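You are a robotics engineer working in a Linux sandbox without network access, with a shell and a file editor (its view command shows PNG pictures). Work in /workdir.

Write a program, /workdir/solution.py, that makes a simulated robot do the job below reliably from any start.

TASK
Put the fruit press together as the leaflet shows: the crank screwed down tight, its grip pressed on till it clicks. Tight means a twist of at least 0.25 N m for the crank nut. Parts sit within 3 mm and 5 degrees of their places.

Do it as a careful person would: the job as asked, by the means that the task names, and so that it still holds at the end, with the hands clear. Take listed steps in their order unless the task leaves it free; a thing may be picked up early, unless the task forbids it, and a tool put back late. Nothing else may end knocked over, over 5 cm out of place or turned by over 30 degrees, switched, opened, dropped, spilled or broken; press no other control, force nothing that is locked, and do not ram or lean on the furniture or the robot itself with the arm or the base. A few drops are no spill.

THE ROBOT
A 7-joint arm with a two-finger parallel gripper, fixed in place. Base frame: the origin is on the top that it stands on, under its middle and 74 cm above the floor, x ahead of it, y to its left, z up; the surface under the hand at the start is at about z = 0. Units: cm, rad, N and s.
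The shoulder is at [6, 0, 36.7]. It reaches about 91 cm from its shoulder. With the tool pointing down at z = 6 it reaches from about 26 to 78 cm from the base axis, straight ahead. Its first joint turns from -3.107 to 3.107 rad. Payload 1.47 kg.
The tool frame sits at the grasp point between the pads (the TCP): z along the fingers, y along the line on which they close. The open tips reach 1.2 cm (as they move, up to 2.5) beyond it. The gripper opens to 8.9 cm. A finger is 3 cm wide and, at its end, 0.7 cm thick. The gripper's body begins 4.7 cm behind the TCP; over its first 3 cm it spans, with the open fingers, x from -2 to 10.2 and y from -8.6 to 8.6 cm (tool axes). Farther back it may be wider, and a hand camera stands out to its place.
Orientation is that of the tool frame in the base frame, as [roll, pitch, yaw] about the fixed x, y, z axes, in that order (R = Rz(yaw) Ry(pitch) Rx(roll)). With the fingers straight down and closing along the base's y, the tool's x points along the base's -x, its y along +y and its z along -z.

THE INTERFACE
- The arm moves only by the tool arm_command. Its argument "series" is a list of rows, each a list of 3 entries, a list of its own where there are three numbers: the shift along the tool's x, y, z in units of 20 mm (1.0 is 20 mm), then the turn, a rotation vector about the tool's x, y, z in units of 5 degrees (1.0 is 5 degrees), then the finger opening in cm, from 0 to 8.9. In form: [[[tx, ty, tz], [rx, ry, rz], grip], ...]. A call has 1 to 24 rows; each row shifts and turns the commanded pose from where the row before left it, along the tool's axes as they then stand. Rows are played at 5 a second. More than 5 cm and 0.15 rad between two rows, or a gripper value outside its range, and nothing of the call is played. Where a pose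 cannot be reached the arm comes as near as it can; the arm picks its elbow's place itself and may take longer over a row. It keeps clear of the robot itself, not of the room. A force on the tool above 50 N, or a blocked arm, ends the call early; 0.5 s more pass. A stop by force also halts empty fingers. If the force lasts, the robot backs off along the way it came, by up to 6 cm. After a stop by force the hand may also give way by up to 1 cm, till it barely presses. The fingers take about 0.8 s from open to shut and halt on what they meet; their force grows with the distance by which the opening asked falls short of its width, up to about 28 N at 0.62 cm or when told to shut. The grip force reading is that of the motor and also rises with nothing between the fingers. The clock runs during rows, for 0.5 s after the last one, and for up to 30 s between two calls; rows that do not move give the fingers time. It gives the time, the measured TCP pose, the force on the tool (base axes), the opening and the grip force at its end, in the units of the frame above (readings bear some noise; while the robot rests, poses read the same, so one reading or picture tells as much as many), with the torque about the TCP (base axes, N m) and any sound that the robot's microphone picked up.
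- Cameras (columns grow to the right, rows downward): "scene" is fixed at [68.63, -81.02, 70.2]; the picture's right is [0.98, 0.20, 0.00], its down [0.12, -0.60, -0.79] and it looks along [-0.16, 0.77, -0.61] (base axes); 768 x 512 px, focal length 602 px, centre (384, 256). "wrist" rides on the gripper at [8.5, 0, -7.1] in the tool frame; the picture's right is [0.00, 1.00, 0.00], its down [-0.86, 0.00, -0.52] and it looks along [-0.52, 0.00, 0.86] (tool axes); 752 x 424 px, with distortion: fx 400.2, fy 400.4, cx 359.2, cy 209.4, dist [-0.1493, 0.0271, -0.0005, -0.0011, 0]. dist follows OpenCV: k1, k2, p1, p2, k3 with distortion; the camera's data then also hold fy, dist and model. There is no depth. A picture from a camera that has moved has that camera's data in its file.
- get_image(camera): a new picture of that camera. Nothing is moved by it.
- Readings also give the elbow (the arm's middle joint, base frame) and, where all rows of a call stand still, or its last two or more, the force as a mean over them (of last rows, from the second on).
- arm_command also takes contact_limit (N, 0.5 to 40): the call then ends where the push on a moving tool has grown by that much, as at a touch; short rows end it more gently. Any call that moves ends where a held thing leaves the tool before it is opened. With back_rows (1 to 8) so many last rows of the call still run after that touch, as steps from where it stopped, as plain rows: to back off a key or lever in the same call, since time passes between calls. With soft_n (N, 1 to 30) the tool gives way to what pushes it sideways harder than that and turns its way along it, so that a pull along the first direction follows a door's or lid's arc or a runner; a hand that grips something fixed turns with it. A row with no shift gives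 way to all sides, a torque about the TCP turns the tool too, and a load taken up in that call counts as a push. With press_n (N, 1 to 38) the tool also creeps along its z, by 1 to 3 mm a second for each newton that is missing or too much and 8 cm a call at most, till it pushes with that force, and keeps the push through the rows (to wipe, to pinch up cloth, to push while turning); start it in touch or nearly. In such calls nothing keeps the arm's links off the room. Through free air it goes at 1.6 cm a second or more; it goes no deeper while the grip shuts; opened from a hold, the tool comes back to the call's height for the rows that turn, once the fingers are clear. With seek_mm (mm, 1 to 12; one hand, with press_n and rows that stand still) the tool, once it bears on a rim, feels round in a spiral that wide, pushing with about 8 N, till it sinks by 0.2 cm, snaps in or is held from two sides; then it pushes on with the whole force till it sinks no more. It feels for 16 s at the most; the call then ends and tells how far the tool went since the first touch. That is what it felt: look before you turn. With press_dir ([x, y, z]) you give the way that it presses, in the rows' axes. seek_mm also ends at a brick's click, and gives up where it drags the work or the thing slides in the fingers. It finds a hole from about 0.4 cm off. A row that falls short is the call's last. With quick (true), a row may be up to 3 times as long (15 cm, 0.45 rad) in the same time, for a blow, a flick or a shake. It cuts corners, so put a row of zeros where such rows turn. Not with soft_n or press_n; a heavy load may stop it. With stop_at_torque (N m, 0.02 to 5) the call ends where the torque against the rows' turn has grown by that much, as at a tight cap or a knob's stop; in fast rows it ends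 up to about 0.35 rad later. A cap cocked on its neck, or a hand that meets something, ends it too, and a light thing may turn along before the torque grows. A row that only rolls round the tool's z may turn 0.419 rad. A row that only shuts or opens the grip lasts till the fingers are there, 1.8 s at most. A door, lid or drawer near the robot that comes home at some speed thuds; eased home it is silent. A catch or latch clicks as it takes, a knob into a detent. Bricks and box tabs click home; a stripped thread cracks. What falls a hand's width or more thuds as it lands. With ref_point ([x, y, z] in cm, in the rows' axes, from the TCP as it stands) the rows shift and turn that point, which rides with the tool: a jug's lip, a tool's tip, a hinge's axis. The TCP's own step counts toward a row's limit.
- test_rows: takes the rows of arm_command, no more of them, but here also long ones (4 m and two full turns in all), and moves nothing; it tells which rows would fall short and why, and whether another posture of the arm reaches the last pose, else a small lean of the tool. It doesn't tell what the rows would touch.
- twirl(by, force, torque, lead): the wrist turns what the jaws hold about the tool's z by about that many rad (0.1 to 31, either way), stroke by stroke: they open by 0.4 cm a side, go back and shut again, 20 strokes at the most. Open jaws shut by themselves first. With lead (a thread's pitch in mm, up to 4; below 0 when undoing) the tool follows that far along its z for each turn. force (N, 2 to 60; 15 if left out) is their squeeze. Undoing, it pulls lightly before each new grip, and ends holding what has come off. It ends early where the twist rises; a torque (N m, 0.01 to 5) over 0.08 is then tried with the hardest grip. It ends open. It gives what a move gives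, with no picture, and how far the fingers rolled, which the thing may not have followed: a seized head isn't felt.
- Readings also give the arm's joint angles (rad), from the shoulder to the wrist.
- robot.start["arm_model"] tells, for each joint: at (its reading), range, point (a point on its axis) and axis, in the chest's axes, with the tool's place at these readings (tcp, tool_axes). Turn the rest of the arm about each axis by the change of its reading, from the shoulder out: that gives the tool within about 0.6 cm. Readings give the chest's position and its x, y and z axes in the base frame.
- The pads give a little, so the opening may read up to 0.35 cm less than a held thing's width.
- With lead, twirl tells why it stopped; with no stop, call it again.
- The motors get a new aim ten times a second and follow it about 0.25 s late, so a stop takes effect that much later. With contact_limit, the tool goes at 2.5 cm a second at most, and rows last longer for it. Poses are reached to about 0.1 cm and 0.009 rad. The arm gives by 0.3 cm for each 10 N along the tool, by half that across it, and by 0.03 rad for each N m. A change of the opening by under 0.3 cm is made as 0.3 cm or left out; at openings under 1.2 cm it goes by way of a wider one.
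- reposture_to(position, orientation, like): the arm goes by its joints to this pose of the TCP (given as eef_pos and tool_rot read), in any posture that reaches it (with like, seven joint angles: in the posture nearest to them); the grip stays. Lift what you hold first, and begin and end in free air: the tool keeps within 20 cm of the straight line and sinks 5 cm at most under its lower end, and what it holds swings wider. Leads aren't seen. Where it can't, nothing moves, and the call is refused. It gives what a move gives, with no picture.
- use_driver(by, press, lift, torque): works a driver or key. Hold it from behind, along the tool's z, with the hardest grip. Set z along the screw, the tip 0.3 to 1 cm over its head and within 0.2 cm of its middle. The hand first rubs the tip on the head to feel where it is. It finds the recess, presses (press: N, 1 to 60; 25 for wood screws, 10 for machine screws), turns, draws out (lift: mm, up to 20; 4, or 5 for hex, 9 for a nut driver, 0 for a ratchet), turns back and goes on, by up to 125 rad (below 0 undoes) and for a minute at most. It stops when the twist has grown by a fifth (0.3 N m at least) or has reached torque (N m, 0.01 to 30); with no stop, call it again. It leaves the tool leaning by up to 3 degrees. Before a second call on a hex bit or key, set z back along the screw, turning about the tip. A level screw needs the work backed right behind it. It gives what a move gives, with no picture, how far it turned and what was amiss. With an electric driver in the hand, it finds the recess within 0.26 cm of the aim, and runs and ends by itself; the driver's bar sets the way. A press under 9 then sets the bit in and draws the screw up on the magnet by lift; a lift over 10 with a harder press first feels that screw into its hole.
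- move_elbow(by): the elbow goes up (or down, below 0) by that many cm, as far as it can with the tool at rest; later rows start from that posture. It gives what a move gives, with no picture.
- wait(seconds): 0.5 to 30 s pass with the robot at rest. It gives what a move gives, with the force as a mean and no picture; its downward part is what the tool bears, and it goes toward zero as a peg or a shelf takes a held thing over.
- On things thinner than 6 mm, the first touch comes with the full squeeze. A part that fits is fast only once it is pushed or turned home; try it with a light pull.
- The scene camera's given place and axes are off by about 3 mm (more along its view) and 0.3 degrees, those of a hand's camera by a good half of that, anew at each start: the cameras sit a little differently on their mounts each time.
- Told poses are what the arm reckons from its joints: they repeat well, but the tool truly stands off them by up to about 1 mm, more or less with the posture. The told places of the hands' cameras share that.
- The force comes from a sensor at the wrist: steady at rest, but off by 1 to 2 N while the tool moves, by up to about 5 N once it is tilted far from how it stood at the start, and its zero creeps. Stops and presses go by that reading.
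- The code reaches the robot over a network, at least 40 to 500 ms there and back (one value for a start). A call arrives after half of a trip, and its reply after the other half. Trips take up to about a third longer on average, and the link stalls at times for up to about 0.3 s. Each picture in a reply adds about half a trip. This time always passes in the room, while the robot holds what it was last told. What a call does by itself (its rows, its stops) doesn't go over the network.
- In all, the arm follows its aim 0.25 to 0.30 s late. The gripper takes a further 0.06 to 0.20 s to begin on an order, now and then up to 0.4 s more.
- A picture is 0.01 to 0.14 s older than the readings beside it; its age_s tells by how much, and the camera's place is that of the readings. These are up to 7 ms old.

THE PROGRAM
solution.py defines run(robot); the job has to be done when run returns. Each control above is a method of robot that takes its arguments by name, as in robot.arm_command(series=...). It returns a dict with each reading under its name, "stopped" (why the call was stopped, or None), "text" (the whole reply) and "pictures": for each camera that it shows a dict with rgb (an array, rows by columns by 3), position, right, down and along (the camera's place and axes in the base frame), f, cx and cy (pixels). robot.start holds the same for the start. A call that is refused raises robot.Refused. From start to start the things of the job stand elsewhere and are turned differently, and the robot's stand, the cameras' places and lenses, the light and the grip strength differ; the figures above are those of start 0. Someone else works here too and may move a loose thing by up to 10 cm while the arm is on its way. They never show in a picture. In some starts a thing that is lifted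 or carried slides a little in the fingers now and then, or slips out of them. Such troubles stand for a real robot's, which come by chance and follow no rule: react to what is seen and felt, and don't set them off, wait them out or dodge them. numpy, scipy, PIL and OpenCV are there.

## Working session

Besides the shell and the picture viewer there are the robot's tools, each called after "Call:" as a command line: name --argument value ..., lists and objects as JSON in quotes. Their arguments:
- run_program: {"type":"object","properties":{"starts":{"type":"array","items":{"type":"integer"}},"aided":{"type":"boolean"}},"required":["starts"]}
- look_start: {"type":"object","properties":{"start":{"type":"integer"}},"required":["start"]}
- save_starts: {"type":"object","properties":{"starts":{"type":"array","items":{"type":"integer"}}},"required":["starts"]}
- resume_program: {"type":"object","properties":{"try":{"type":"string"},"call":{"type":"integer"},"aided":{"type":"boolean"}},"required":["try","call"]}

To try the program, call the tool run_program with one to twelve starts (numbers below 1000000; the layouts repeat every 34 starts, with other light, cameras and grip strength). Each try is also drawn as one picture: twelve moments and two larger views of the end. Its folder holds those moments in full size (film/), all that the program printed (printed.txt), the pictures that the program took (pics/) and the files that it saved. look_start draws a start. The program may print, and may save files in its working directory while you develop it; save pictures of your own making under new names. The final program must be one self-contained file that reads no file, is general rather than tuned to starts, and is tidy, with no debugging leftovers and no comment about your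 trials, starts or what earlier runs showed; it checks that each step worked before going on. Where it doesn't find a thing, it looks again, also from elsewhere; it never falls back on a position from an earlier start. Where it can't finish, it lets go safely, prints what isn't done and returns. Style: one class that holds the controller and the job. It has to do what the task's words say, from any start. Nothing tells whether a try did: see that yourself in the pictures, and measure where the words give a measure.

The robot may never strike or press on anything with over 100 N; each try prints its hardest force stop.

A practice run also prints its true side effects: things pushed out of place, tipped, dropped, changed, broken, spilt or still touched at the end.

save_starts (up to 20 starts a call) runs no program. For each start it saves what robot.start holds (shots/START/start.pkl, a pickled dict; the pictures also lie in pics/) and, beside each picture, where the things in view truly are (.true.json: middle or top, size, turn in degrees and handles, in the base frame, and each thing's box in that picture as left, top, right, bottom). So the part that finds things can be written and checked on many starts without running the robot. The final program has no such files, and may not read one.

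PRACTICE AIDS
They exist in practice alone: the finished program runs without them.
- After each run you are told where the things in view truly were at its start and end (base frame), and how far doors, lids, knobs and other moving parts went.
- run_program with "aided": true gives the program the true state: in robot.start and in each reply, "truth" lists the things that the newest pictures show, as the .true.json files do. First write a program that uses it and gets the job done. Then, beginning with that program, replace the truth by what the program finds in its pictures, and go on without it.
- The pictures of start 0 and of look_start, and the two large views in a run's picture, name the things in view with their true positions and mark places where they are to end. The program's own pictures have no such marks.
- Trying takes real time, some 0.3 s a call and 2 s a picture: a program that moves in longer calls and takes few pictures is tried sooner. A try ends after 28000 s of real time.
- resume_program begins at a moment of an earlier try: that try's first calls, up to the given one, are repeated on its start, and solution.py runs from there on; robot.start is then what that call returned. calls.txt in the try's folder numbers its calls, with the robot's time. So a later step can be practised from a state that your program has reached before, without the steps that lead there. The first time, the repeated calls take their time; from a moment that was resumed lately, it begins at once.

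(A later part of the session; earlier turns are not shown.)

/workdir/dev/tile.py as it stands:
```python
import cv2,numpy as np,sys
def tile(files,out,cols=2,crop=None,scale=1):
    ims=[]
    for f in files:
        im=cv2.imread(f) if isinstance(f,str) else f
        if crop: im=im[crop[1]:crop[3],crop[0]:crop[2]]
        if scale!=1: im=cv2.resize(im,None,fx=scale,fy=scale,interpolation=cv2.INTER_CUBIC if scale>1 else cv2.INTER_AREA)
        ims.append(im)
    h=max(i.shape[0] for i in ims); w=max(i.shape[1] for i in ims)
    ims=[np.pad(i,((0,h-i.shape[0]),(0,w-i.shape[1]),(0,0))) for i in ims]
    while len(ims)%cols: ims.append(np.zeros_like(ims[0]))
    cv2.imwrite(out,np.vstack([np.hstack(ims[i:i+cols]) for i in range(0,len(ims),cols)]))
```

```bash
cd /workdir; cat src/66_handling.py src/70_job.py
```

```text
    # Taking and putting

    def creep(self, goal, limit=4.0, step=0.2):
        """Goes to a pose in short steps and stops at a touch. Tells how far from the pose the tool is left."""
        return 0.0 if self.line(goal, step, contact_limit=limit) else norm(goal[:3, 3] - self.tool[:3, 3])

    def withdraw(self):
        self.line(self.aim @ pose(-STAND_OFF * Z), 1.0, contact_limit=12)

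    def sight(self, thing):
        """By how much a thing lies off its known place as the hand sees it now; None if it isn't there."""
        view, before = self.snap(), middle(thing)
        axes = swing(Z, unit(before - view.frame[:3, 3]))
        frame, (share, found) = self.remeasure(thing, [view], (12, 8, 6, 4, 3, 2, 2), stiffness(np.array([0.4, 0.4, 0.05]), 0.03, axes))
        if share[0] < 0.2:
            return np.zeros(3)
        offset = middle(new_thing(thing.kind, frame)) - before
        return offset if found[0] > 0.45 and norm(offset) < 0.7 else None

    def close_on(self, tool, width):
        """Feels its way to a grasp and shuts the fingers. Tells whether they hold something of that width."""
        if self.creep(tool @ pose(-0.8 * Z), 6.0, 0.45) > 0 or self.creep(tool, step=0.16) > 0.35:
            return False
        if self.stopped:
            self.shift(0.15 * Z)
        self.fingers(width - 0.9)
        return -0.55 < self.width - width < 0.3

    def take(self, plan):
        """Grasps a thing as planned and lifts it. Tells whether it is in the fingers."""
        thing, part, visit = plan.thing, PARTS[plan.thing.kind], plan.pick
        thing.frame = visit.frame
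        self.get_clear()
        self.fingers(visit.opening)
        if not (self.travel(visit.joints, visit.start) and self.line(visit.back, 1.5, contact_limit=10)):
            return False
        offset = self.sight(thing)
        if offset is None:
            return False
        if not self.close_on(shifted(visit.tool, offset), part.widths[plan.grasp]):
            self.fingers(visit.opening)
            self.withdraw()
            return False
        self.forget(thing)
        self.held = Record(kind=thing.kind, in_hand=inverse(part.grasps[plan.grasp]), width=self.width, quality=0.0)
        self.shift(3 * Z, 0.5, contact_limit=15)
        self.get_clear()
        return self.measure_held()

    def holding(self):
        if self.held is not None and self.width < self.opening + 0.25:
            self.lose_held()
        return self.held is not None

    def measure_held(self, view=None):
        """Measures how the held thing sits between the fingers; a later picture counts only if it shows a change.
        The colour counts little, as it changes with the background. Tells whether the thing is there and was found."""
        if not self.holding():
            return False
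        held, part, view = self.held, PARTS[self.held.kind], view or self.snap()
        screens, centre = screens_of(self.built), pose(view.tool[:3, 3] + view.tool[:3, 2] * (tip_reach(self.width) - 1))
        frame = known = view.tool @ held.in_hand

        def score(frame):
            return np.mean([support(part.shape, frame, [view], colour, screens)[0, 1] for colour in (None, None, part.colour)])

        best, margin = (score(known), known), 0.05 if held.quality else -0.05
        for spread in (1, 6):
            if spread > 1:
                steps = grid(spaced(-1.5, 1.5, 0.25), [0], spaced(-1, 2, 0.25), [0], spaced(-1.2, 1.2, 0.05), [0])
                frames = nudged(centre, (steps.reshape(-1, 2, 3) @ view.tool[:3, :3].T).reshape(-1, 6)) @ inverse(centre) @ known
                frame = frames[sum(edge_merit(part.shape, frames, [view], colour, 0.1) for colour in (None, part.colour)).argmax()]
            hold = stiffness(np.array([0.1 * spread, 0.05, 0.1 * spread]), np.array([0.015, 0.04 * spread, 0.015]), view.tool[:3, :3])
            prior = (frame, about(hold, centre[:3, 3] - frame[:3, 3]))
            for colour in (part.colour, None):
                fitted = fit(part.shape, frame, [view], colour, (10, 8, 6, 4, 3, 2, 2, 1.5), prior, screens)
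                if score(fitted) > best[0] + margin:
                    best, margin = (score(fitted), fitted), 0.03
            if best[0] > 0.78:
                break
            margin = 0.08
        if best[0] > 0.5:
            held.quality, held.in_hand = best[0], inverse(view.tool) @ best[1]
        return best[0] > 0.5

    def plan_put(self, goals):
        part, obstacles = PARTS[self.held.kind], self.obstacles()
        rated = self.rate(goals, inverse(self.held.in_hand)[None], np.array([self.held.width + 0.15]), obstacles)
        return self.best_visit(part, goals, [column[:, 0] for column in rated], obstacles, False)

    def hold_at(self, frame):
        """The tool pose that brings the held thing to a frame."""
        return frame @ inverse(self.held.in_hand)

    def check_over(self, goal):
        """Looks at the held thing and at the goal under it. Gives the goal as the hand sees it, or None."""
        view = self.snap()
        if not self.measure_held(view):
            return None
        offset = self.press_offset(view) if norm((goal - self.pan)[:2, 3]) < 8 else np.zeros(3)
        if offset is None:
            self.find_press()
            return None
        return shifted(goal, offset * [1, 1, 0])

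    def bring_over(self, goals, height):
        """Carries the held thing to a height over the handiest of the goals. Gives that visit, or None."""
        for _ in range(3):
            visit = self.holding() and self.plan_put(goals)
            if not visit or not self.travel(visit.joints, visit.start) or self.check_over(visit.frame) is None:
                return None
            if norm(difference(self.hold_at(visit.frame), visit.tool) * [1, 1, 1, 8, 8, 8]) < 0.8:
                hover = self.hold_at(shifted(visit.frame, height * Z))
                if not (self.line(shifted(hover, 2 * Z), 1.5) and self.line(hover, 0.5, contact_limit=6)):
                    return None
                visit.seat = self.check_over(visit.frame)
                return None if visit.seat is None else visit
        return None

    def let_go(self, opening):
        """Opens the fingers and takes the hand back. The thing is noted as loose, where it is thought to stand."""
        thing = new_thing(self.held.kind, self.tool @ self.held.in_hand)
        self.held = None
        self.loose.append(thing)
        self.fingers(opening)
        self.withdraw()
        return thing

    def set_down(self, goals, mouth):
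        """Sets the held thing down at one of the goals, to be taken again later."""
        visit = self.bring_over(goals, mouth + 0.8)
        if visit is None or (mouth and not self.insert(visit.seat, mouth)):
            return False
        if not mouth:
            self.sink(visit.seat, -0.6, 2.5, 0.08)
        return self.holding() and self.let_go(visit.opening) is not None

    def lay_down(self):
        """Lowers a thing that sits in the fingers in an unknown way till it touches a free spot, and lets go."""
        reach = 2 * PARTS[self.held.kind].reach
        tools = (pose(self.free_spots(self.held) + (20 + reach) * Z)[:, None] @ around(8) @ turned(np.pi, 0)).reshape(-1, 4, 4)
        for tool in tools[np.argsort(unhandiness(tools))]:
            if self.holding() and self.go(tool):
                if self.shift(-14 * Z):
                    self.creep(shifted(self.aim, -(4 + reach) * Z), 3.0, 0.25)
                self.lose_held()
                self.fingers(self.width + 2.5)
                self.withdraw()

    def put_aside(self):
        """Empties the hand."""
        if self.holding() and self.get_clear() and self.measure_held():
            for places, mouth in self.resting_places(self.held):
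                if len(places) and self.set_down(places, mouth) or not self.holding():
                    return
        if self.holding():
            self.lay_down()

    def height_over(self, frame):
        return (self.tool @ self.held.in_hand)[2, 3] - frame[2, 3]

    def sink(self, seat, height, limit, step):
        """Lowers the held thing straight down to a height over its seat, or till it is held back."""
        if self.holding():
            self.creep(shifted(self.aim, (height + seat[2, 3] - (self.aim @ self.held.in_hand)[2, 3]) * Z), limit, step)
        return self.holding()

    def give_way(self, force, moment):
        """Presses on a little, then shifts and turns the held thing the way its seat pushes it.
        Force and moment are the readings without that push."""
        in_hand, skin = self.held.in_hand, PARTS[self.held.kind].skin
        self.shift(-0.2 * Z)
        self.rest()
        frame = self.aim @ in_hand
        foot = pose(np.append(frame[:2, 3], apply(frame, skin)[:, 2].min()))
        push = self.force - force
        twist = self.moment - moment - np.cross(foot[:3, 3] - self.tool[:3, 3], push) / 100
        step = np.concatenate([np.clip(0.04 * push, -0.15, 0.15) * [1, 1, 0] + 0.2 * Z, np.clip(0.08 * twist, -0.025, 0.025)])
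        self.line(nudged(foot, step) @ inverse(foot) @ self.aim)

    def insert(self, seat, mouth, enough=0.15):
        """Lowers the held thing into its seat, which it meets at the mouth's height.
        Tells whether it got down to the height that is enough."""
        self.line(self.hold_at(shifted(seat, (mouth + 0.35) * Z)), 0.5)
        self.rest()
        force, moment, sought = self.force, self.moment, False
        self.sink(seat, max(mouth - 0.8, -0.3), 3.0, 0.1)
        for attempt in range(8):
            if self.holding() and self.height_over(seat) > 1.2 and not self.stopped:
                self.sink(seat, 0.8, 7.0, 0.4)
            if self.holding() and self.height_over(seat) > enough:
                self.sink(seat, max(self.height_over(seat) - 1.3, -0.35), 7.0 + attempt, 0.12)
            if not self.holding() or self.height_over(seat) < enough + 0.04 * attempt:
                return self.holding()
            if self.stopped and self.height_over(seat) > mouth - 0.4:
                if sought:
                    return False
                self.rest(seek_mm=4, **self.downward(6))
                sought = True
            elif self.stopped:
                self.give_way(force, moment)
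        return False

    # Pushing with the fingertips

    def touch(self, plan):
        """Sets the shut fingers down as planned. Gives the force read just before, or None if they met nothing there."""
        self.get_clear()
        self.fingers(0)
        if self.travel(plan.joints, plan.start) and self.line(shifted(plan.tool, 2 * Z), 1.5, contact_limit=8):
            self.rest()
            free = self.force
            if 0 < self.creep(shifted(plan.tool, -0.8 * Z), 3.0, 0.12) < 2.0:
                return free
        return None

    def slide(self, thing):
        """Presses lightly on a thing and draws it into the open. Tells whether that could be tried."""
        part = PARTS[thing.kind]
        plan = overlap(part, thing.frame, self.room) < 0.1 and middle(thing)[2] < 8 and self.plan_slide(thing)
        if not plan:
            return False
        if self.touch(plan) is not None:
            start = self.tool[:3, 3]
            self.rest(**self.downward(4))
            self.shift(plan.shift, 0.5, contact_limit=14, **self.downward(4))
            thing.frame = shifted(thing.frame, (self.tool[:3, 3] - start) * [1, 1, 0])
        self.shift(2 * Z, 1.0)
        return True

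    def press_on(self, thing, point, most):
        """Presses straight down on a thing, harder and harder till it clicks, and gives way to the sides."""
        plan, quiet = self.plan_touch(thing, [point], np.zeros(3), (0, 15)), not self.clicked
        free = self.touch(plan) if plan else None
        if free is not None:
            for force in [*spaced(5, most, 3.5), most, most]:
                aside = np.clip(0.013 * (self.force - free), -0.08, 0.08) * [1, 1, 0]
                if not self.play([shifted(self.aim, aside)] * 7, **self.downward(force)) or (quiet and self.clicked):
                    break
            self.line(shifted(self.aim, 3 * Z), 0.6)

    # Putting the parts on

    def covered(self, thing):
        """Whether another loose thing lies on it."""
        rising = apply(thing.frame, PARTS[thing.kind].core) + np.arange(0.6, 3.1, 0.3)[:, None, None] * Z
        return distances(rising, bulk_of(other for other in self.loose if other is not thing)).min() < 0

    def candidates(self, kind):
        """The loose things of a kind, those that are easiest to take first."""
        def effort(thing):
            standing = abs(thing.frame[2, 2]) > 0.9
            return (3 * self.covered(thing) - 2 * thing.quality - 0.2 * middle(thing)[2] + 1.5 * thing.tries
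                    + (0 if standing else 0.5 * min(self.grasp_cost(thing, thing.frame), 5)))

        things = [thing for thing in self.loose if thing.kind == kind]
        return sorted(things, key=effort) if len(things) > 1 else things

    def choose(self, kind, wanted=None):
        """Takes a close look at the most promising part of a kind. Gives the things of that kind seen there."""
        things = self.candidates(kind)
        if self.missing(kind) > (self.unseen.get(kind, 0) if things and things[0].tries < 4 else 0):
            self.search(kind)
            things = self.candidates(kind)
        if not things:
            return []
        first = wanted or things[0]
        centre = middle(first)
        self.inspect(centre, 14 if first.tries else 12, 25, 2 if first.quality > 0.75 and not first.tries else 3)
        self.unseen[kind] = min(self.missing(kind), self.unseen.get(kind, 0))
        sure = []
        for thing in self.candidates(kind):
            if norm(middle(thing) - centre) < (2 if wanted else 9):
                if thing.quality > 0.6 or thing.tries > 1:
                    sure.append(thing)
                else:
                    thing.tries += 1
        return [thing for thing in sure if not self.covered(thing)] or sure

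    def blocker(self, kind, seat):
        """A loose thing that lies in a part's seat or over it, or None."""
        way = shifted(seat + np.zeros((24, 1, 1)), np.arange(24)[:, None] * 0.7 * Z)
        cloud = balls(np.vstack([PARTS[kind].skin, PARTS[kind].core]), 0)
        return next((thing for thing in self.loose if clearance(cloud, way, bulk_of([thing])).min() < 0.05), None)

    def move_away(self, thing):
        """Takes a thing to a place where it is easier to grasp. Tells whether that could be tried."""
        for places, mouth in self.resting_places(thing):
            plan = self.plan_transfer(thing, places)
            if plan:
                thing.tries += 1
                if self.take(plan):
                    self.set_down(places, mouth)
                return True
        return False

    def fetch(self, things, goals):
        """Takes one of the things in a grasp that fits one of the goals. If there is none, it moves something so
        that a later try can."""
        graspable = [thing for thing in things if thing.tries % 3 < 2]
        for thing in graspable:
            plan = self.plan_transfer(thing, goals)
            if plan:
                thing.tries += 1
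                return self.take(plan)
        if things and not any(self.move_away(thing) for thing in graspable):
            for thing in things:
                thing.tries += 1
            neighbours = [other for other in self.loose if 0 < norm(middle(other) - middle(things[0])) < 9]
            if not any(self.slide(thing) for thing in things):
                any(self.move_away(other) or self.slide(other) for other in neighbours)
        return False

    def sits(self, thing, seat):
        """Whether a thing lies as it does in its seat."""
        return (norm(middle(thing) - middle(new_thing(thing.kind, seat))) < 0.28
                and angle_between(thing.frame[:3, 2] * np.sign(thing.frame[2, 2] * seat[2, 2]), seat[:3, 2]) < 4.5 * DEG)

    def seen_in(self, thing, seat, views):
        """Whether the pictures show a thing in its seat. The thing keeps the frame that they show."""
        thing.frame = seat
        frame, (share, found) = self.remeasure(thing, views, (8, 6, 4, 3, 2, 2, 1.5), stiffness(0.3, 0.05))
        thing.frame, thing.quality = frame, share @ found / (share.sum() + 1e-6)
        return share.sum() > 0.2 and thing.quality > 0.5 and self.sits(thing, seat)

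    def accept(self, thing, seat):
        self.forget(thing)
        thing.frame = seat
        self.built.append(thing)
        return True

    def confirm(self, thing, seat):
        """Looks whether a thing that was let go is in its seat, and presses it down if it stands too high."""
        if self.seen_in(thing, seat, [self.snap()]):
            return self.accept(thing, seat)
        for _ in range(3):
            if self.seen_in(thing, seat, self.look(middle(thing), 25, 2)):
                return self.accept(thing, seat)
            offset = middle(thing) - middle(new_thing(thing.kind, seat))
            if thing.quality < 0.5 or norm(offset[:2]) > 0.4 or offset[2] < 0.15:
                break
            self.press_on(thing, max(top_points(thing), key=lambda point: point[2]), 10)
        return False

    def put_in(self, seats, mouth):
        """Puts the held part into its seat and lets go. Tells whether it is then seen there."""
        for _ in range(3):
            visit = self.bring_over(self.pan @ seats, mouth + 0.8)
            if visit and (self.insert(visit.seat, mouth) or self.holding() and self.height_over(visit.seat) < mouth - 0.9):
                return self.confirm(self.let_go(visit.opening), visit.frame)
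        return False

    def fit_part(self, kind, seats, mouth, put=None, tries=14):
        """Brings a part to its seat; the seats are the frames, in the pan's axes, at which it sits there."""
        for _ in range(tries):
            blocker = self.blocker(kind, self.pan @ seats[0])
            things = self.choose(blocker.kind, blocker) if blocker else self.choose(kind)
            if things and things[0].kind != kind:
                self.fetch(things, seats[:0])
            elif things and put is None and self.sits(things[0], self.pan @ seats[0]):
                return self.accept(things[0], self.pan @ seats[0])
            elif blocker or not self.blocker(kind, self.pan @ seats[0]):
                if self.fetch(things, self.pan @ seats) and (put or self.put_in)(seats, mouth):
                    return True
            self.put_aside()
        return False

    def fit_staves(self, slots):
        """Stands a stave in each of the slots, first in those on the arm's side, which leave the hand least room."""
        for _ in range(4):
            seats = [stave_seats(slot[None]) for slot in sorted(slots, key=lambda slot: norm((self.pan @ slot)[:3, 3] - SHOULDER))]
            seats = [s for s in seats if not any(self.sits(thing, self.pan @ s[0]) for thing in self.built)]
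            if not seats:
                return True
            if sum(self.fit_part("stave", s, TENON) for s in seats) == 0:
                return False
            self.review()
        return False

    def review(self):
        """Looks over the press and gives up parts that are no longer in their seats. Tells whether all are."""
        views, gone = self.look(self.on_press(12), 30, 3), []
        for thing in self.built:
            share, found = self.remeasure(thing, views, (4, 3, 2, 2), stiffness(0.08, 0.02))[1]
            gone += [thing] * bool(share.sum() > 0.8 and share @ found < 0.35 * share.sum())
        for thing in gone:
            self.forget(thing)
        return not gone

    def part(self, kind):
        """The part of a kind that is on the press, or None."""
        return next((thing for thing in self.built if thing.kind == kind), None)

    def fit_round_part(self, kind, height, mouth_height):
        return self.part(kind) or self.fit_part(kind, pose(height * Z) @ around(24), mouth_height - height)

    def fit_ring(self):
        """Puts the ring on the staves; any stave that comes out meanwhile is put back first."""
        for _ in range(4):
            if self.fit_staves(PAN_SLOTS) and self.fit_part("ring", pose(RING_SEAT * Z) @ around(8), TENON, tries=4):
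                return True
            self.review()
        return False
```

```bash
cd /workdir; cat src/72_crank.py src/80_build.py src/99_run.py; cat dev/spy.py dev/all.py dev/sum.sh dev/odd.sh
```

```text
    # The crank

    def swing_about(self, place, angle, rise):
        """Turns the hand about an upright line."""
        shares = np.linspace(0, 1, 9)[1:]
        return self.play(shifted(pose(place) @ turned(angle * shares) @ pose(-place) @ self.aim, rise * shares[:, None] * Z))

    def start_thread(self, seat, feel):
        """Sets the held nut on the spindle's top and turns it. Tells whether it then resists a light pull."""
        in_hand = self.held.in_hand
        self.line(self.hold_at(shifted(seat, 0.6 * Z)), 0.5)
        before = self.aim
        self.swing_about(seat[:3, 3], STARTING_TURN, 0)
        self.rest()
        free, turn = self.force, difference(self.aim, before)[5]
        self.sink(seat, -0.5, 3.0, 0.08)
        if feel:
            self.rest(seek_mm=4, **self.downward(5))
        self.swing_about((self.aim @ in_hand)[:3, 3], -turn, 0 if feel else -0.1)
        self.shift((0.5 if feel else 0.38) * Z, 0.1)
        self.rest()
        caught = self.holding() and free[2] - self.force[2] > 4.5
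        if caught:
            self.shift(-0.028 * (free[2] - self.force[2]) * Z)
        return caught

    def put_nut(self, seats, mouth):
        for attempt in range(4):
            visit = self.bring_over(self.pan @ seats, 0.8)
            if visit and self.start_thread(visit.seat, attempt > 0):
                nut = self.let_go(visit.opening)
                self.accept(nut, visit.frame)
                if self.measure_crank(nut, self.look(self.on_press(22), 24, 2)):
                    return True
                self.forget(nut)
                break
        return False

    def measure_crank(self, nut, views):
        """Measures how far the nut is turned and how high it stands. Tells whether it is seen on the spindle."""
        part, screens = PARTS["nut"], screens_of(thing for thing in self.built if thing.kind not in ("nut", "grip"))
        frames = pose(self.on_press(nut.frame[2, 3])) @ around(120)
        hold = stiffness(np.array([0.1, 0.1, 0.2 if len(views) > 1 else 0.03]), np.array([0.003, 0.003, 0.3]))
        frames = [nut.frame, *frames[np.argsort(-edge_merit(part.shape, frames, views, None, 0.25))[:4]]]
        frames = [fit(part.shape, frame, views, None, (10, 8, 6, 4, 3, 2, 2), (frame, hold), screens) for frame in frames]
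        scores = [np.average(found, weights=share + 1e-6)
                  for share, found in (support(part.shape, frame, views, None, screens, 2.5).T for frame in frames)]
        if not views or max(scores) < 0.55:
            return False
        nut.frame = frames[np.argmax(scores)]
        if self.part("grip"):
            self.part("grip").frame = nut.frame @ GRIP_SEAT
        return True

    def over_hub(self, nut, rise):
        """The tool pose, a rise over the one at which the fingers stand on either side of the nut's hub."""
        return pose(nut.frame[:3, 3] + (0.6 + tip_reach(CRANK_OPENING) + rise) * Z,
                    spin(np.arctan2(nut.frame[1, 0], nut.frame[0, 0]), 2) @ spin(np.pi, 0))

    def hover_over_crank(self, nut):
        self.get_clear()
        self.fingers(CRANK_OPENING)
        tools = self.over_hub(nut, 9) @ around(4)
        return any(self.go(tool) for tool in tools[np.argsort(unhandiness(tools))])

    def straddle(self, nut):
        """Winds the wrist back and lowers the fingers on either side of the hub. Tells whether they got down."""
        over = self.over_hub(nut, 2.8)
        turn = np.arctan2(*(self.aim[:3, :3].T @ over[:3, 0])[[1, 0]])
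        least = JOINT_LOW[6] + 0.3 - self.joints[6]
        self.roll(least + (turn - least) % np.pi, 0.35)
        over = over if over[:3, 0] @ self.aim[:3, 0] > 0 else over @ turned(np.pi)
        return self.line(over, 1.0) and self.creep(shifted(over, -2.8 * Z), 4.0, 0.35) < 0.4

    def push_round(self, nut):
        """Pushes the crank round with loose fingers, as far as the wrist goes. Tells whether it met resistance."""
        before = self.joints[6]
        met = not self.roll(JOINT_HIGH[6] - 0.15 - before, 0.09, stop_at_torque=0.07)
        turn = max(self.joints[6] - before - CRANK_PLAY, 0)
        nut.frame = shifted(nut.frame, -PITCH * turn / (2 * np.pi) * Z) @ turned(-turn)
        self.roll(-0.25, 0.1)
        return met

    def tighten(self, nut):
        """Grips the hub and turns it by small steps. Tells whether the twist rose to tight."""
        self.rest()
        free, before, twists = self.moment[2], self.joints[6], np.zeros(1)
        self.fingers(CRANK_OPENING - 1.5)
        while len(twists) < 45 and twists[-1] < TIGHT and (twists > 0.7 * TIGHT).sum() < 16:
            self.play([self.aim @ turned(0.03)] * 3)
            twists = np.append(twists, self.moment[2] - free)
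        nut.frame = nut.frame @ turned(before - self.joints[6])
        self.fingers(CRANK_OPENING)
        return twists[-1] > 0.7 * TIGHT

    def screw_down(self, met=False):
        """Runs the nut down the spindle and tightens it. Tells whether it is tight and is seen down on the washer."""
        nut, in_place = self.part("nut"), self.hover_over_crank(self.part("nut"))
        for _ in range(30):
            if not (in_place and self.measure_crank(nut, [self.snap()]) and self.straddle(nut)):
                self.find_press()
                in_place = self.measure_crank(nut, self.look(self.on_press(21), 22, 2)) and self.hover_over_crank(nut)
                continue
            tight, met = (self.tighten(nut), False) if met else (False, self.push_round(nut))
            in_place = self.shift(2.8 * Z, 0.7, contact_limit=6)
            if tight:
                return (self.measure_crank(nut, self.look(self.on_press(21), 22, 2))
                        and abs(nut.frame[2, 3] - self.on_press(NUT_SEAT)[2]) < 0.25)
        return False

    def fit_nut(self):
        return (self.part("nut") or self.fit_part("nut", pose(SPINDLE_TOP * Z) @ around(24), 0.0, self.put_nut)) and self.screw_down()

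    def put_grip(self, seats):
        """Stands the held grip on the crank's pin. It dabs about for the pin, since rubbing would turn the crank."""
        mouth = PIN_TOP - CRANK_BAR[2][1]
        visit = self.bring_over(seats, mouth + 0.8)
        for offset in DABS if visit else []:
            seat = shifted(visit.seat, offset)
            self.line(self.hold_at(shifted(seat, (mouth + 0.3) * Z)), 0.5)
            if not self.sink(seat, mouth - 0.8, 3.5, 0.08):
                break
            if self.height_over(seat) < mouth - 0.4:
                if self.sink(seat, 0.1, 4.0, 0.12):
                    self.let_go(visit.opening)
                break
            self.shift(0.35 * Z)

    def fit_grip(self):
        """Puts the grip on the crank's pin and presses it home. Tells whether it clicked and is seen in its seat."""
        nut, self.clicked = self.part("nut"), False
        for _ in range(16):
            self.measure_crank(nut, self.look(apply(nut.frame, (PIN + 3 * Z)[None])[0], 21, 2))
            seats, grips = nut.frame @ GRIP_SEAT @ around(24), self.choose("grip")
            offset = grips[0].frame[:3, 3] - seats[0, :3, 3] if grips else None
            if grips and norm(offset[:2]) < 0.45 and abs(offset[2]) < 1.9:
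                if self.clicked and self.sits(grips[0], seats[0]):
                    return self.accept(grips[0], seats[0])
                self.press_on(grips[0], apply(grips[0].frame, GRIP_HEIGHT * Z[None])[0], 38)
            elif self.fetch(grips, seats):
                self.put_grip(seats)
            self.put_aside()
        return False

    # The whole job

    def steps(self):
        return [("finding the press", self.find_workplace),
                ("finding the parts", self.survey),
                ("the first four staves", lambda: self.fit_staves(PAN_SLOTS[:4])),
                ("the other four staves", lambda: self.fit_staves(PAN_SLOTS)),
                ("the ring", self.fit_ring),
                ("the plunger", lambda: self.fit_round_part("plunger", PAN_FLOOR, SPINDLE_TOP)),
                ("the spacer", lambda: self.fit_round_part("spacer", SPACER_SEAT, SPINDLE_TOP)),
                ("the washer", lambda: self.fit_round_part("washer", WASHER_SEAT, SPINDLE_TOP)),
                ("the crank nut", self.fit_nut),
                ("the grip", self.fit_grip),
                ("checking that the crank is still tight", lambda: self.screw_down(met=True)),
                ("the last look over all parts", self.review)]

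    def attempt(self, step):
        """Runs a step, and runs it again if the robot refuses a call in it."""
        for _ in range(3):
            try:
                self.put_aside()
                return step()
            except self.robot.Refused:
                self.aim = self.tool
        return False

    def build(self):
        """Does the steps in their order, up to the first that fails, and leaves the hand empty and clear."""
        steps = self.steps()
        while steps and self.attempt(steps[0][1]):
            steps.pop(0)
        self.attempt(self.step_back)
        print("Not done: " + ", ".join(name for name, _ in steps) if steps else "The press is put together.")

    def step_back(self):
        if self.board is not None:
            self.get_clear()
            self.shift(min(max(40 - self.tool[2, 3], 0), 8) * Z, contact_limit=10)

def run(robot):
    PressBuilder(robot).build()
import pickle,time,os,functools
np.set_printoptions(precision=2,suppress=True,linewidth=200)
_print=print; _log=open('log.txt','w',buffering=1)
def log(*a): _print(*a,file=_log)
class Spy:
    def __init__(s,r): s.r=r; s.start=r.start; s.Refused=r.Refused; s.n=0; s.truth=None; s.pics=0; s.clock=0
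    def __getattr__(s,n):
        f=getattr(s.r,n)
        def g(**k):
            s.n+=1
            try: out=f(**k)
            except s.r.Refused as e: s.n-=1; log("   REFUSED",s.n,n,str(e)[:200]) if n!='reposture_to' else None; raise
            s.clock=out.get('clock',s.clock)
            if out.get('truth'): s.truth=out['truth']
            if n=='get_image': s.pics+=1
            if out.get('stopped') or 'out of reach' in out.get('text','') or 'heard' in out.get('text','') or 'press_n' in k or 'soft_n' in k or n=='twirl' or 'sound' in out.get('text','').lower():
                extra=[l[:110] for l in out['text'].split('\n') if not l.startswith(('clock','eef_pos','tool_rot','wrist_force','moment','gripper_width','grasp_force','joint','elbow','chest','mean force','stopped','truth','stops so far','joints allow'))]
                if not('contact_limit' in k and 'changed by as much' in str(out.get('stopped'))) or extra: log('   call',s.n,n,{a:b for a,b in k.items() if a in('contact_limit','press_n','soft_n','seek_mm','stop_at_torque','by')},'F',np.array(out['wrist_force']),'M',np.array(out['moment']),'w',out['gripper_width'],'|',str(out.get('stopped'))[:90],'|',extra[:3])
            if n=='reposture_to':
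                d=np.abs(np.array(out['joint angles'])-k['like']).max()
                if d>.3 and abs(k['like'][1])>.1: log('   posture off',s.n,np.array(k['like']),np.array(out['joint angles']))
            return out
        return g
def brief(x,b):
    if isinstance(x,Record):
        if hasattr(x,'pick'): return 'plan(%s g%d w%.1f c%.1f tilt %.0f/%.0f open %.1f/%.1f)'%(x.thing.kind,x.grasp,PARTS[x.thing.kind].widths[x.grasp],x.cost,angle_between(x.pick.tool[:3,2],-Z)/DEG,angle_between(x.put.tool[:3,2],-Z)/DEG,x.pick.opening,x.put.opening)
        if hasattr(x,'kind') and hasattr(x,'frame'): return '%s%s t%.0f q%.2f'%(x.kind,apply(inverse(b.board),middle(x)[None])[0],angle_between(x.frame[:3,2],Z)/DEG,getattr(x,'quality',0))
        if hasattr(x,'shift'): return 'touch(tilt %.0f shift %s)'%(angle_between(x.tool[:3,2],-Z)/DEG,x.shift@b.board[:3,:3])
        if hasattr(x,'back'): return 'visit(tilt %.0f open %.1f)'%(angle_between(x.tool[:3,2],-Z)/DEG,x.opening)
        return 'rec'
    if isinstance(x,np.ndarray): return str(x) if x.size<7 else 'arr'
    if isinstance(x,(list,tuple)): return '[%d]'%len(x)
    return '%.2f'%x if isinstance(x,float) else str(x)
_depth=[0]
def trace(name,after=None):
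    f=getattr(PressBuilder,name)
    @functools.wraps(f)
    def g(b,*a,**k):
        t=time.process_time(); n=b.robot.n; old=b.held and b.held.in_hand; _depth[0]+=1
        try: out=f(b,*a,**k)
        finally: _depth[0]-=1
        log(' '*_depth[0]+'%s(%s) -> %s [calls %d-%d pic %d cpu %.0f]'%(name,', '.join(brief(x,b) for x in a),brief(out,b),n+1,b.robot.n,b.robot.pics,time.process_time()-t),after(b,old) if after else '')
        return out
    setattr(PressBuilder,name,g)
def held_info(b,old):
    if b.held is None: return 'nothing held'
    d=difference(b.held.in_hand,old) if old is not None else np.zeros(6)
    return 'q%.2f w%.2f moved %s %s'%(getattr(b.held,'quality',0),b.width,d[:3],d[3:]/DEG)
def where(b,old):
    if b.held is None: return ''
    f=inverse(b.board)@b.tool@b.held.in_hand
    return 'at %s F %s'%(f[:3,3],b.force)
def stock(b,old): return '' if not hasattr(b,'_stock') else b._stock
def save_state(b,tag):
    pickle.dump({k:v for k,v in b.__dict__.items() if k!='robot'},open('state_%s_%d.pkl'%(tag,b.robot.n),'wb'))
def load_state(robot,path):
    import glob
    b=PressBuilder.__new__(PressBuilder); b.__dict__.update(pickle.load(open(glob.glob(path)[0],'rb'))); b.robot=Spy(robot)
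    if not hasattr(b,'pan'):
        b.pan=b.board; b.last_seen={}; b.furnish()
        for t in b.loose+b.built: t.tries=0
    b.unseen=getattr(b,'unseen',{}); b.clicked=getattr(b,'clicked',False); b.note(robot.start); b.aim=b.tool
    return b
def forces(b,old): return 'F %s M %s q7 %.2f'%(b.force,b.moment,b.joints[6])
for _n in ('take','plan_transfer','bring_over','let_go','set_down','lay_down','inspect','search','fit_part','put_aside','sight','close_on','slide','plan_slide','touch','press_on','find_press','review','start_thread','confirm','push_round','tighten','screw_down','put_grip'): trace(_n)
trace('measure_held',held_info); trace('sink',where); trace('insert',where); trace('give_way',where)
_seen=PressBuilder.seen_in
def seen_in(b,thing,seat,views):
    o=_seen(b,thing,seat,views); d=difference(inverse(seat)@thing.frame,np.eye(4)); log(' '*_depth[0],'seen_in',o,len(views),d[:3],d[3:]/DEG,'q%.2f'%thing.quality); return o
PressBuilder.seen_in=seen_in
_fp=PressBuilder.fit_press
def fit_press(b,*a):
    o=_fp(b,*a); log(' '*_depth[0],'press',(inverse(b.board)@o[0])[:3,3]-(inverse(b.board)@b.pan)[:3,3],'share %.2f found %.2f'%o[1:]); return o
PressBuilder.fit_press=fit_press
_mc=PressBuilder.measure_crank
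def measure_crank(b,nut,views):
    o=_mc(b,nut,views); f=inverse(b.pan)@nut.frame; log(' '*_depth[0],'crank',o,len(views),f[:3,3],'yaw %.0f'%(np.arctan2(f[1,0],f[0,0])/DEG),'call',b.robot.n); return o
PressBuilder.measure_crank=measure_crank
_travel=PressBuilder.travel
def travel(b,*a):
    o=_travel(b,*a)
    if not o: log(' '*_depth[0],'TRAVEL FAILED',b.robot.n,b.joints,a[0],b.stopped[:50])
    return o
PressBuilder.travel=travel
import traceback,warnings
warnings.showwarning=lambda m,c,f,l,*a,**k: log('WARNING',m,l)
_attempt=PressBuilder.attempt
def attempt(b,step):
    b.step=getattr(b,'step',-1)+1; save_state(b,'s%d'%b.step); log('=== STEP',b.step,'call',b.robot.n,'clock',b.robot.clock)
    for k in range(2):
        try: return _attempt(b,step)
        except Exception: log('CRASH',traceback.format_exc())
    return False
PressBuilder.attempt=attempt
_choose=PressBuilder.choose
def choose(b,kind,*a):
    save_state(b,'c_'+kind); return _choose(b,kind,*a)
PressBuilder.choose=choose
def finish(b):
    b.build(); save_state(b,'end'); log('END',b.robot.n,b.robot.clock,[t.kind for t in b.built])
def run(robot): finish(PressBuilder(Spy(robot)))
def go_on(robot,path):
    b=load_state(robot,'/workdir/runs/'+path); k=b.step-(1 if '/state_s' in path else 0); first=b.step; b.step-=1
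    steps=PressBuilder.steps; PressBuilder.steps=lambda s: steps(s)[first:]
    finish(b)
#!/bin/bash
# sum.sh run-number : one block per start
for d in /workdir/runs/$1_*; do n=$(basename $d); l=$d/log.txt
echo "$n $(grep -h '^Not done\|put together' $d/printed.txt | cut -c1-60) | $(grep '^END' $l | cut -d'[' -f1) steps@$(grep '=== STEP' $l | awk '{printf "%s ",$5}')| lost $(grep -c 'left the tool' $l) thud $(grep -c thud $l) search $(grep -c '^ *search' $l) slide $(grep -c '^ *slide' $l) takeF $(grep -c '^ *take.*False' $l) insF $(grep -c '^ *insert.*False' $l) confF $(grep -c '^ *confirm.*False' $l) seek $(grep -c seek_mm $l) setdown $(grep -c '^ *set_down' $l) laydown $(grep -c '^ *lay_down' $l) findpress $(grep -c '^ *find_press' $l) trav $(grep -c 'TRAVEL FAILED' $l) crash $(grep -c '^CRASH' $l) warn $(grep -c '^WARNING' $l)"
done
#!/bin/bash
# odd.sh run [from to] : the log without the routine lines
/workdir/dev/show.sh $1 | awk -v a=${2:-0} -v b=${3:-99999} '{ if (match($0,/\[c [0-9]+/)) c=substr($0,RSTART+3,RLENGTH-3)+0; if (c>=a && c<=b) print }' | grep -v "^ *sink\|^ *press \[\|measure_held.*True\|^ *close_on.*True\|^ *sight.*-> \[\|^ *let_go\|^ *put_aside\|^ *bring_over.*visit\|^ *seen_in True\|^ *confirm.*True\|^ *insert.*True\|^ *crank True\|^ *push_round.*False\|^ *plan_transfer.*-> \|^ *inspect\|call.*press_n.*None | \[\]\|^ *touch.*-> \[" | sed 's/ cpu [0-9]*//; s/<bound.*>>//; s/; the commanded pose.*|/ |/' | cut -c1-${W:-170}
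```

```bash
cd /workdir; dev/sum.sh 029; cat dev/lib.py; cat dev/show.sh; nproc; free -g
```

```text
029_start0 The press is put together. | END 1556 2593.9  steps@0 32 52 233 867 918 952 985 1020 1320 1508 1545 1555 | lost 1 thud 0 search 9 slide 5 takeF 4 insF 0 confF 0 seek 1 setdown 1 laydown 0 findpress 0 trav 0 crash 0 warn 0
029_start1 The press is put together. | END 876 1457.7  steps@0 30 57 210 419 447 502 532 569 751 826 864 875 | lost 0 thud 0 search 0 slide 1 takeF 1 insF 0 confF 0 seek 0 setdown 1 laydown 0 findpress 0 trav 0 crash 0 warn 0
029_start2 The press is put together. | END 1204 2423.4  steps@0 29 54 262 527 558 591 622 692 922 1154 1194 1203 | lost 2 thud 1 search 4 slide 9 takeF 0 insF 0 confF 0 seek 1 setdown 3 laydown 1 findpress 0 trav 2 crash 0 warn 0
029_start3 The press is put together. | END 1079 1771.8  steps@0 31 58 197 492 523 557 590 733 950 1033 1068 1078 | lost 0 thud 0 search 3 slide 2 takeF 1 insF 1 confF 0 seek 3 setdown 5 laydown 2 findpress 0 trav 0 crash 0 warn 0
029_start5 The press is put together. | END 929 1929.9  steps@0 30 51 197 452 484 522 554 594 772 879 917 928 | lost 0 thud 0 search 0 slide 5 takeF 1 insF 0 confF 0 seek 0 setdown 0 laydown 0 findpress 0 trav 13 crash 0 warn 0
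029_start6 The press is put together. | END 958 1628.6  steps@0 30 55 222 482 542 582 620 658 836 909 948 957 | lost 3 thud 0 search 2 slide 4 takeF 2 insF 0 confF 0 seek 3 setdown 1 laydown 1 findpress 0 trav 1 crash 0 warn 0
import glob,os,pickle,sys,time,json
sys.path.insert(0,'/workdir/dev')
from tile import tile
_src=''.join(open(_f).read() for _f in sorted(glob.glob('/workdir/src/[0-9]*.py'))); open('/tmp/whole.py','w').write(_src)
exec(compile(_src,'/tmp/whole.py','exec'),globals())
np.set_printoptions(precision=3,suppress=True,linewidth=170)
def oldview(path):
    g,p,r=pickle.load(open(path+'.pkl','rb')); v=make_view(list(g['pictures'].values())[0])
    v.tool=pose(p,Rotation.from_euler('xyz',r).as_matrix()); return v
def draw(view,items,scale=2,crop=True,screens=(),pad=25):
    im=cv2.resize(view.rgb[:,:,::-1],None,fx=scale,fy=scale,interpolation=cv2.INTER_CUBIC); im=(255*(im/255.)**.75).astype(np.uint8); allp=[]
    for m,T in items:
        e=visible_edges(m,T,view,screens); allp.append(e.pixels)
        for p,c in zip((e.pixels+.5)*scale-.5,e.contour): cv2.circle(im,(int(p[0]*16),int(p[1]*16)),12,(0,255,0) if c else (255,255,0),-1,cv2.LINE_AA,4)
    allp=np.concatenate(allp) if allp else []
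    if crop and len(allp):
        lo=np.maximum((allp.min(0)-pad)*scale,0).astype(int); hi=((allp.max(0)+pad)*scale).astype(int); im=im[lo[1]:hi[1],lo[0]:hi[0]]
    return im
def picview(path):
    j=json.load(open(path[:-4]+'.json')); j=j.get('camera',j) if 'position' not in j else j
    j['rgb']=cv2.imread(path)[:,:,::-1].copy(); return make_view(j)
def load_survey(path):
    d=pickle.load(open(path,'rb'))
    for v in d['views']:
        v.rgb=cv2.imdecode(v.rgb,1); v.light=cv2.GaussianBlur(v.rgb.astype(np.float32)/255,(0,0),.7); v.maps={}; v.grain=np.median(norm((v.light[::4,2:]-v.light[::4,:-2])@TONES))/2
    return d
NAMES={'oak stave':'stave','slotted ring':'ring','pressing plunger':'plunger','spacer block':'spacer','thrust washer':'washer','crank nut':'nut','crank grip':'grip'}
def truth_of(s):
    T=json.load(open(f'/workdir/shots/{s%34}/pics/000_scene.true.json'))['things']; W=json.load(open(f'/workdir/shots/{s%34}/pics/000_wrist.true.json'))['things']
    T+=[w for w in W if not any(t['centre']==w['centre'] for t in T)]
    return [Record(kind=NAMES[t['name']],centre=np.array(t['centre']),yaw=t['yaw'],tilt=t['tilt']) for t in T if t['name'] in NAMES]
def room_of(D):
    r=TABLE+STAND+placed(BOARD_BULK+PAN_BULK+SURROUNDINGS,D['board'])
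    return r+(placed(LEAFLET_BULK,D['leaflet']) if D['leaflet'] is not None else [])
def offline(path):
    b=PressBuilder.__new__(PressBuilder); b.__dict__.update(pickle.load(open(path,'rb'))); return b
def oldpic(b,path):
    j=json.load(open(path[:-4]+'.json')); j=j.get('camera',j) if 'position' not in j else j
    j['rgb']=cv2.imread(path)[:,:,::-1].copy(); return b.develop('wrist' if 'wrist' in path else 'scene',j)
def pic_of(run,call):
    calls=[int(l.split()[0]) for l in open(f'/workdir/runs/{run}/calls.txt') if 'get_image' in l]
    pics=sorted(glob.glob(f'/workdir/runs/{run}/pics/*.png'),key=lambda p:int(os.path.basename(p).split('_')[0]))
    k=max(i for i,c in enumerate(calls) if c<=call)
    return pics[len(pics)-len(calls)+k]
#!/bin/bash
# show.sh run pattern-to-drop
sed 's/  */ /g; s/\[calls/[c/; s/ pic [0-9]* cpu/ cpu/; s/arr, //; s/, arr//; s/(arr)//; s/ -> None / /; s/plan(//' /workdir/runs/$1/log.txt
2
               total        used        free      shared  buff/cache   available
Mem:               3           0           3           0           0           3
Swap:              0           0           0
```

```bash
cd /workdir; dev/odd.sh 029_start5 | head -150
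```

```text
=== STEP 0 call 0 clock 0
 TRAVEL FAILED 16 [-0.96 0.19 -0.13 1.92 0.07 1.12 0.45] [-0.33 0.12 0.12 2.6 2.01 -0.61 2.37] 
 TRAVEL FAILED 16 [-0.96 0.19 -0.13 1.92 0.07 1.12 0.45] [-1.17 -0.28 0.04 2.8 -2.48 -0.09 -0.72] 
=== STEP 1 call 30 clock 50.6
=== STEP 2 call 51 clock 92.7
 take(stave g157 w1.0 c1.4 tilt 20/20 open 3.2/3.2)) -> True [c 60-69] 
fit_part(stave, 1.50) -> True [c 52-81] 
 take(stave g82 w3.3 c4.5 tilt 40/50 open 5.5/5.5)) -> True [c 89-99] 
fit_part(stave, 1.50) -> True [c 82-114] 
 take(stave g83 w3.3 c4.2 tilt 40/50 open 5.5/5.5)) -> True [c 124-135] 
fit_part(stave, 1.50) -> True [c 115-150] 
 take(stave g105 w3.3 c5.1 tilt 50/40 open 4.7/5.5)) -> True [c 159-170] 
fit_part(stave, 1.50) -> True [c 151-184] 
review() -> True [c 185-197] 
=== STEP 3 call 197 clock 393.9
 sight(stave[-32.75 24.96 0.47] t90 q0.85) [c 209-209] 
 take(stave g105 w3.3 c4.0 tilt 50/40 open 5.5/5.5)) -> False [c 204-209] 
 take(stave g105 w3.3 c3.9 tilt 50/40 open 5.5/5.5)) -> True [c 232-243] 
fit_part(stave, 1.50) -> True [c 198-258] 
 TRAVEL FAILED 258 [-0.93 -0.32 0.01 2.9 2.27 0.12 0.76] [-1.33 -0.03 1.15 2.37 -0.09 0.77 -1.68] 
 TRAVEL FAILED 258 [-0.93 -0.32 0.01 2.9 2.27 0.12 0.76] [-0.87 0.06 0.52 2.26 0.11 0.81 -1.48] 
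 TRAVEL FAILED 258 [-0.93 -0.32 0.01 2.9 2.27 0.12 0.76] [-0.31 0.14 0.13 2.17 -0.14 0.87 -1.13] 
 TRAVEL FAILED 258 [-0.93 -0.32 0.01 2.9 2.27 0.12 0.76] [-0.24 0.04 -0.12 2.26 0.14 0.89 -2.02] 
 TRAVEL FAILED 258 [-0.93 -0.32 0.01 2.9 2.27 0.12 0.76] [-0.13 -0.15 -0.1 2.54 -0.13 0.69 -2.23] 
 TRAVEL FAILED 258 [-0.93 -0.32 0.01 2.9 2.27 0.12 0.76] [-0.04 0.07 -0.32 2.25 0.16 0.76 -1. ] 
 TRAVEL FAILED 258 [-0.93 -0.32 0.01 2.9 2.27 0.12 0.76] [-0.56 0.06 -0.03 2.27 0.13 0.82 1.41] 
 TRAVEL FAILED 258 [-0.93 -0.32 0.01 2.9 2.27 0.12 0.76] [-0.54 -0.09 -0.03 2.46 0.13 0.73 1.96] 
 TRAVEL FAILED 258 [-0.93 -0.32 0.01 2.9 2.27 0.12 0.76] [ 0.16 0.06 -0.57 2.25 -0.11 0.86 1.75] 
 TRAVEL FAILED 258 [-0.93 -0.32 0.01 2.9 2.27 0.12 0.76] [-0.74 0.09 0.38 2.25 0.01 0.71 -0.38] 
 TRAVEL FAILED 258 [-0.93 -0.32 0.01 2.9 2.27 0.12 0.76] [-0.51 0.07 0.1 2.24 -0.16 0.8 1.27] 
 take(stave g80 w3.3 c4.7 tilt 40/50 open 4.1/5.5)) -> True [c 267-276] 
fit_part(stave, 1.50) -> True [c 259-291] 
 plan_transfer(stave[-25.28 -0.15 1.91] t90 q0.90) [c 301-300] 
 plan_transfer(stave[-29.01 7.58 2.08] t89 q0.80) [c 301-300] 
 plan_transfer(stave[-25.28 -0.15 1.91] t90 q0.90) [c 301-300] 
 plan_transfer(stave[-25.28 -0.15 1.91] t90 q0.90) [c 301-300] 
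 plan_transfer(stave[-29.01 7.58 2.08] t89 q0.80) [c 301-300] 
 plan_transfer(stave[-29.01 7.58 2.08] t89 q0.80) [c 301-300] 
 plan_slide(stave[-25.28 -0.15 1.91] t90 q0.90) [c 301-300] 
 slide(stave[-25.28 -0.15 1.91] t90 q0.90) -> False [c 301-300] 
 plan_slide(stave[-29.01 7.58 2.08] t89 q0.80) -> touch(tilt 20 shift [-18. 0. 0.]) [c 301-300] 
 slide(stave[-47.1 7.61 2.08] t89 q0.80) -> True [c 301-311] 
 take(stave g57 w3.3 c3.1 tilt 14/60 open 5.5/5.5)) -> True [c 325-336] 
 seen_in False 1 [-0.02 0.24 -0.29] [-0.65 -0.21 -0.4 ] q0.84
fit_part(stave, 1.50) -> True [c 292-360] 
 plan_transfer(stave[-25.26 -0.15 1.93] t90 q0.92) [c 371-370] 
 plan_transfer(stave[-25.26 -0.15 1.93] t90 q0.92) [c 371-370] 
 plan_transfer(stave[-25.26 -0.15 1.93] t90 q0.92) [c 371-370] 
 plan_slide(stave[-25.26 -0.15 1.93] t90 q0.92) -> touch(tilt 0 shift [-0.77 -1.85 0. ]) [c 371-370] 
 slide(stave[-25.95 -1.86 1.93] t90 q0.92) -> True [c 371-380] 
 plan_slide(stave[-26. -1.93 1.91] t90 q0.93) -> touch(tilt 0 shift [-0.38 -0.92 0. ]) [c 394-393] 
 slide(stave[-26.38 -2.79 1.91] t90 q0.93) -> True [c 394-403] 
 take(stave g58 w3.3 c3.7 tilt 30/60 open 5.5/5.5)) -> True [c 417-426] 
fit_part(stave, 1.50) -> True [c 361-441] 
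review() -> True [c 442-452] 
=== STEP 4 call 452 clock 940.3
 take(ring g45 w2.6 c3.3 tilt 18/18 open 4.8/4.8)) -> True [c 461-471] 
fit_part(ring, 1.50) -> True [c 453-484] 
=== STEP 5 call 484 clock 1002.5
 take(plunger g5 w3.2 c1.9 tilt 35/35 open 5.4/5.4)) -> True [c 491-501] 
 give_way([-0.2 0.3 -0.4], [-0.06 0.01 -0.02]) [c 515-517] at [ 0.04 0.03 10.2 ] F [ 0. 0.5 -1.1]
fit_part(plunger, 16.00) -> True [c 485-522] 
=== STEP 6 call 522 clock 1073.8
 take(spacer g3 w4.8 c1.1 tilt 16/15 open 7.0/7.0)) -> True [c 531-540] 
fit_part(spacer, 4.80) -> True [c 523-554] 
=== STEP 7 call 554 clock 1137.5
 take(washer g1 w3.4 c1.5 tilt 1/0 open 5.6/5.6)) -> True [c 563-578] 
fit_part(washer, 1.80) -> True [c 555-594] 
=== STEP 8 call 594 clock 1218.8
 take(nut g27 w1.1 c4.7 tilt 6/90 open 3.2/3.2)) -> True [c 601-610] 
 start_thread(False) -> True [c 617-624] 
fit_part(nut, 0.00, ) -> True [c 595-634] 
 call 729 arm_command {'stop_at_torque': 0.07} F [-0.1 0.3 0.5] M [-0.05 -0.02 0.01] w 3.44 | stopped in row 21: the torque grew by the amount asked | []
 push_round(nut[ 1.12 1.56 22.01] t0 q1.00) -> True [c 729-730] 
 tighten(nut[ 1.87 0.02 22.01] t0 q1.00) -> True [c 736-762] 
screw_down() -> True [c 635-772] 
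=== STEP 9 call 772 clock 1626.8
plan_transfer(grip[-13.96 -10.82 2.59] t82 q0.94) [c 785-784] 
plan_transfer(grip[-13.96 -10.82 2.59] t82 q0.94) [c 785-784] 
plan_transfer(grip[-13.96 -10.82 2.59] t82 q0.94) [c 785-784] 
 plan_slide(grip[-13.96 -10.82 2.59] t82 q0.94) -> touch(tilt 20 shift [ 1.85 -0.77 0. ]) [c 785-784] 
slide(grip[-12.08 -11.64 2.59] t82 q0.94) -> True [c 785-796] 
take(grip g15 w2.6 c4.1 tilt 12/70 open 4.8/4.8)) -> True [c 814-827] 
put_grip [c 828-841] 
 call 864 arm_command {'press_n': np.float64(18.2)} F [-3.5 4. 18.5] M [0.1 0.01 0.01] w 0.0 | None | ['heard: snap']
press_on(grip[ 5.72 2.52 24.63] t0 q0.87, [ 32.46 -40.72 26.73], 38) [c 855-865] 
=== STEP 10 call 879 clock 1843.7
 tighten(nut[ 1.87 -0.2 22.1 ] t0 q1.00) -> True [c 887-909] 
screw_down() -> True [c 880-917] 
=== STEP 11 call 917 clock 1905.2
review() -> True [c 918-928] 
=== STEP 12 call 928 clock 1924.5
END 929 1929.9 ['stave', 'stave', 'stave', 'stave', 'stave', 'stave', 'stave', 'stave', 'ring', 'plunger', 'spacer', 'washer', 'nut', 'grip']
```

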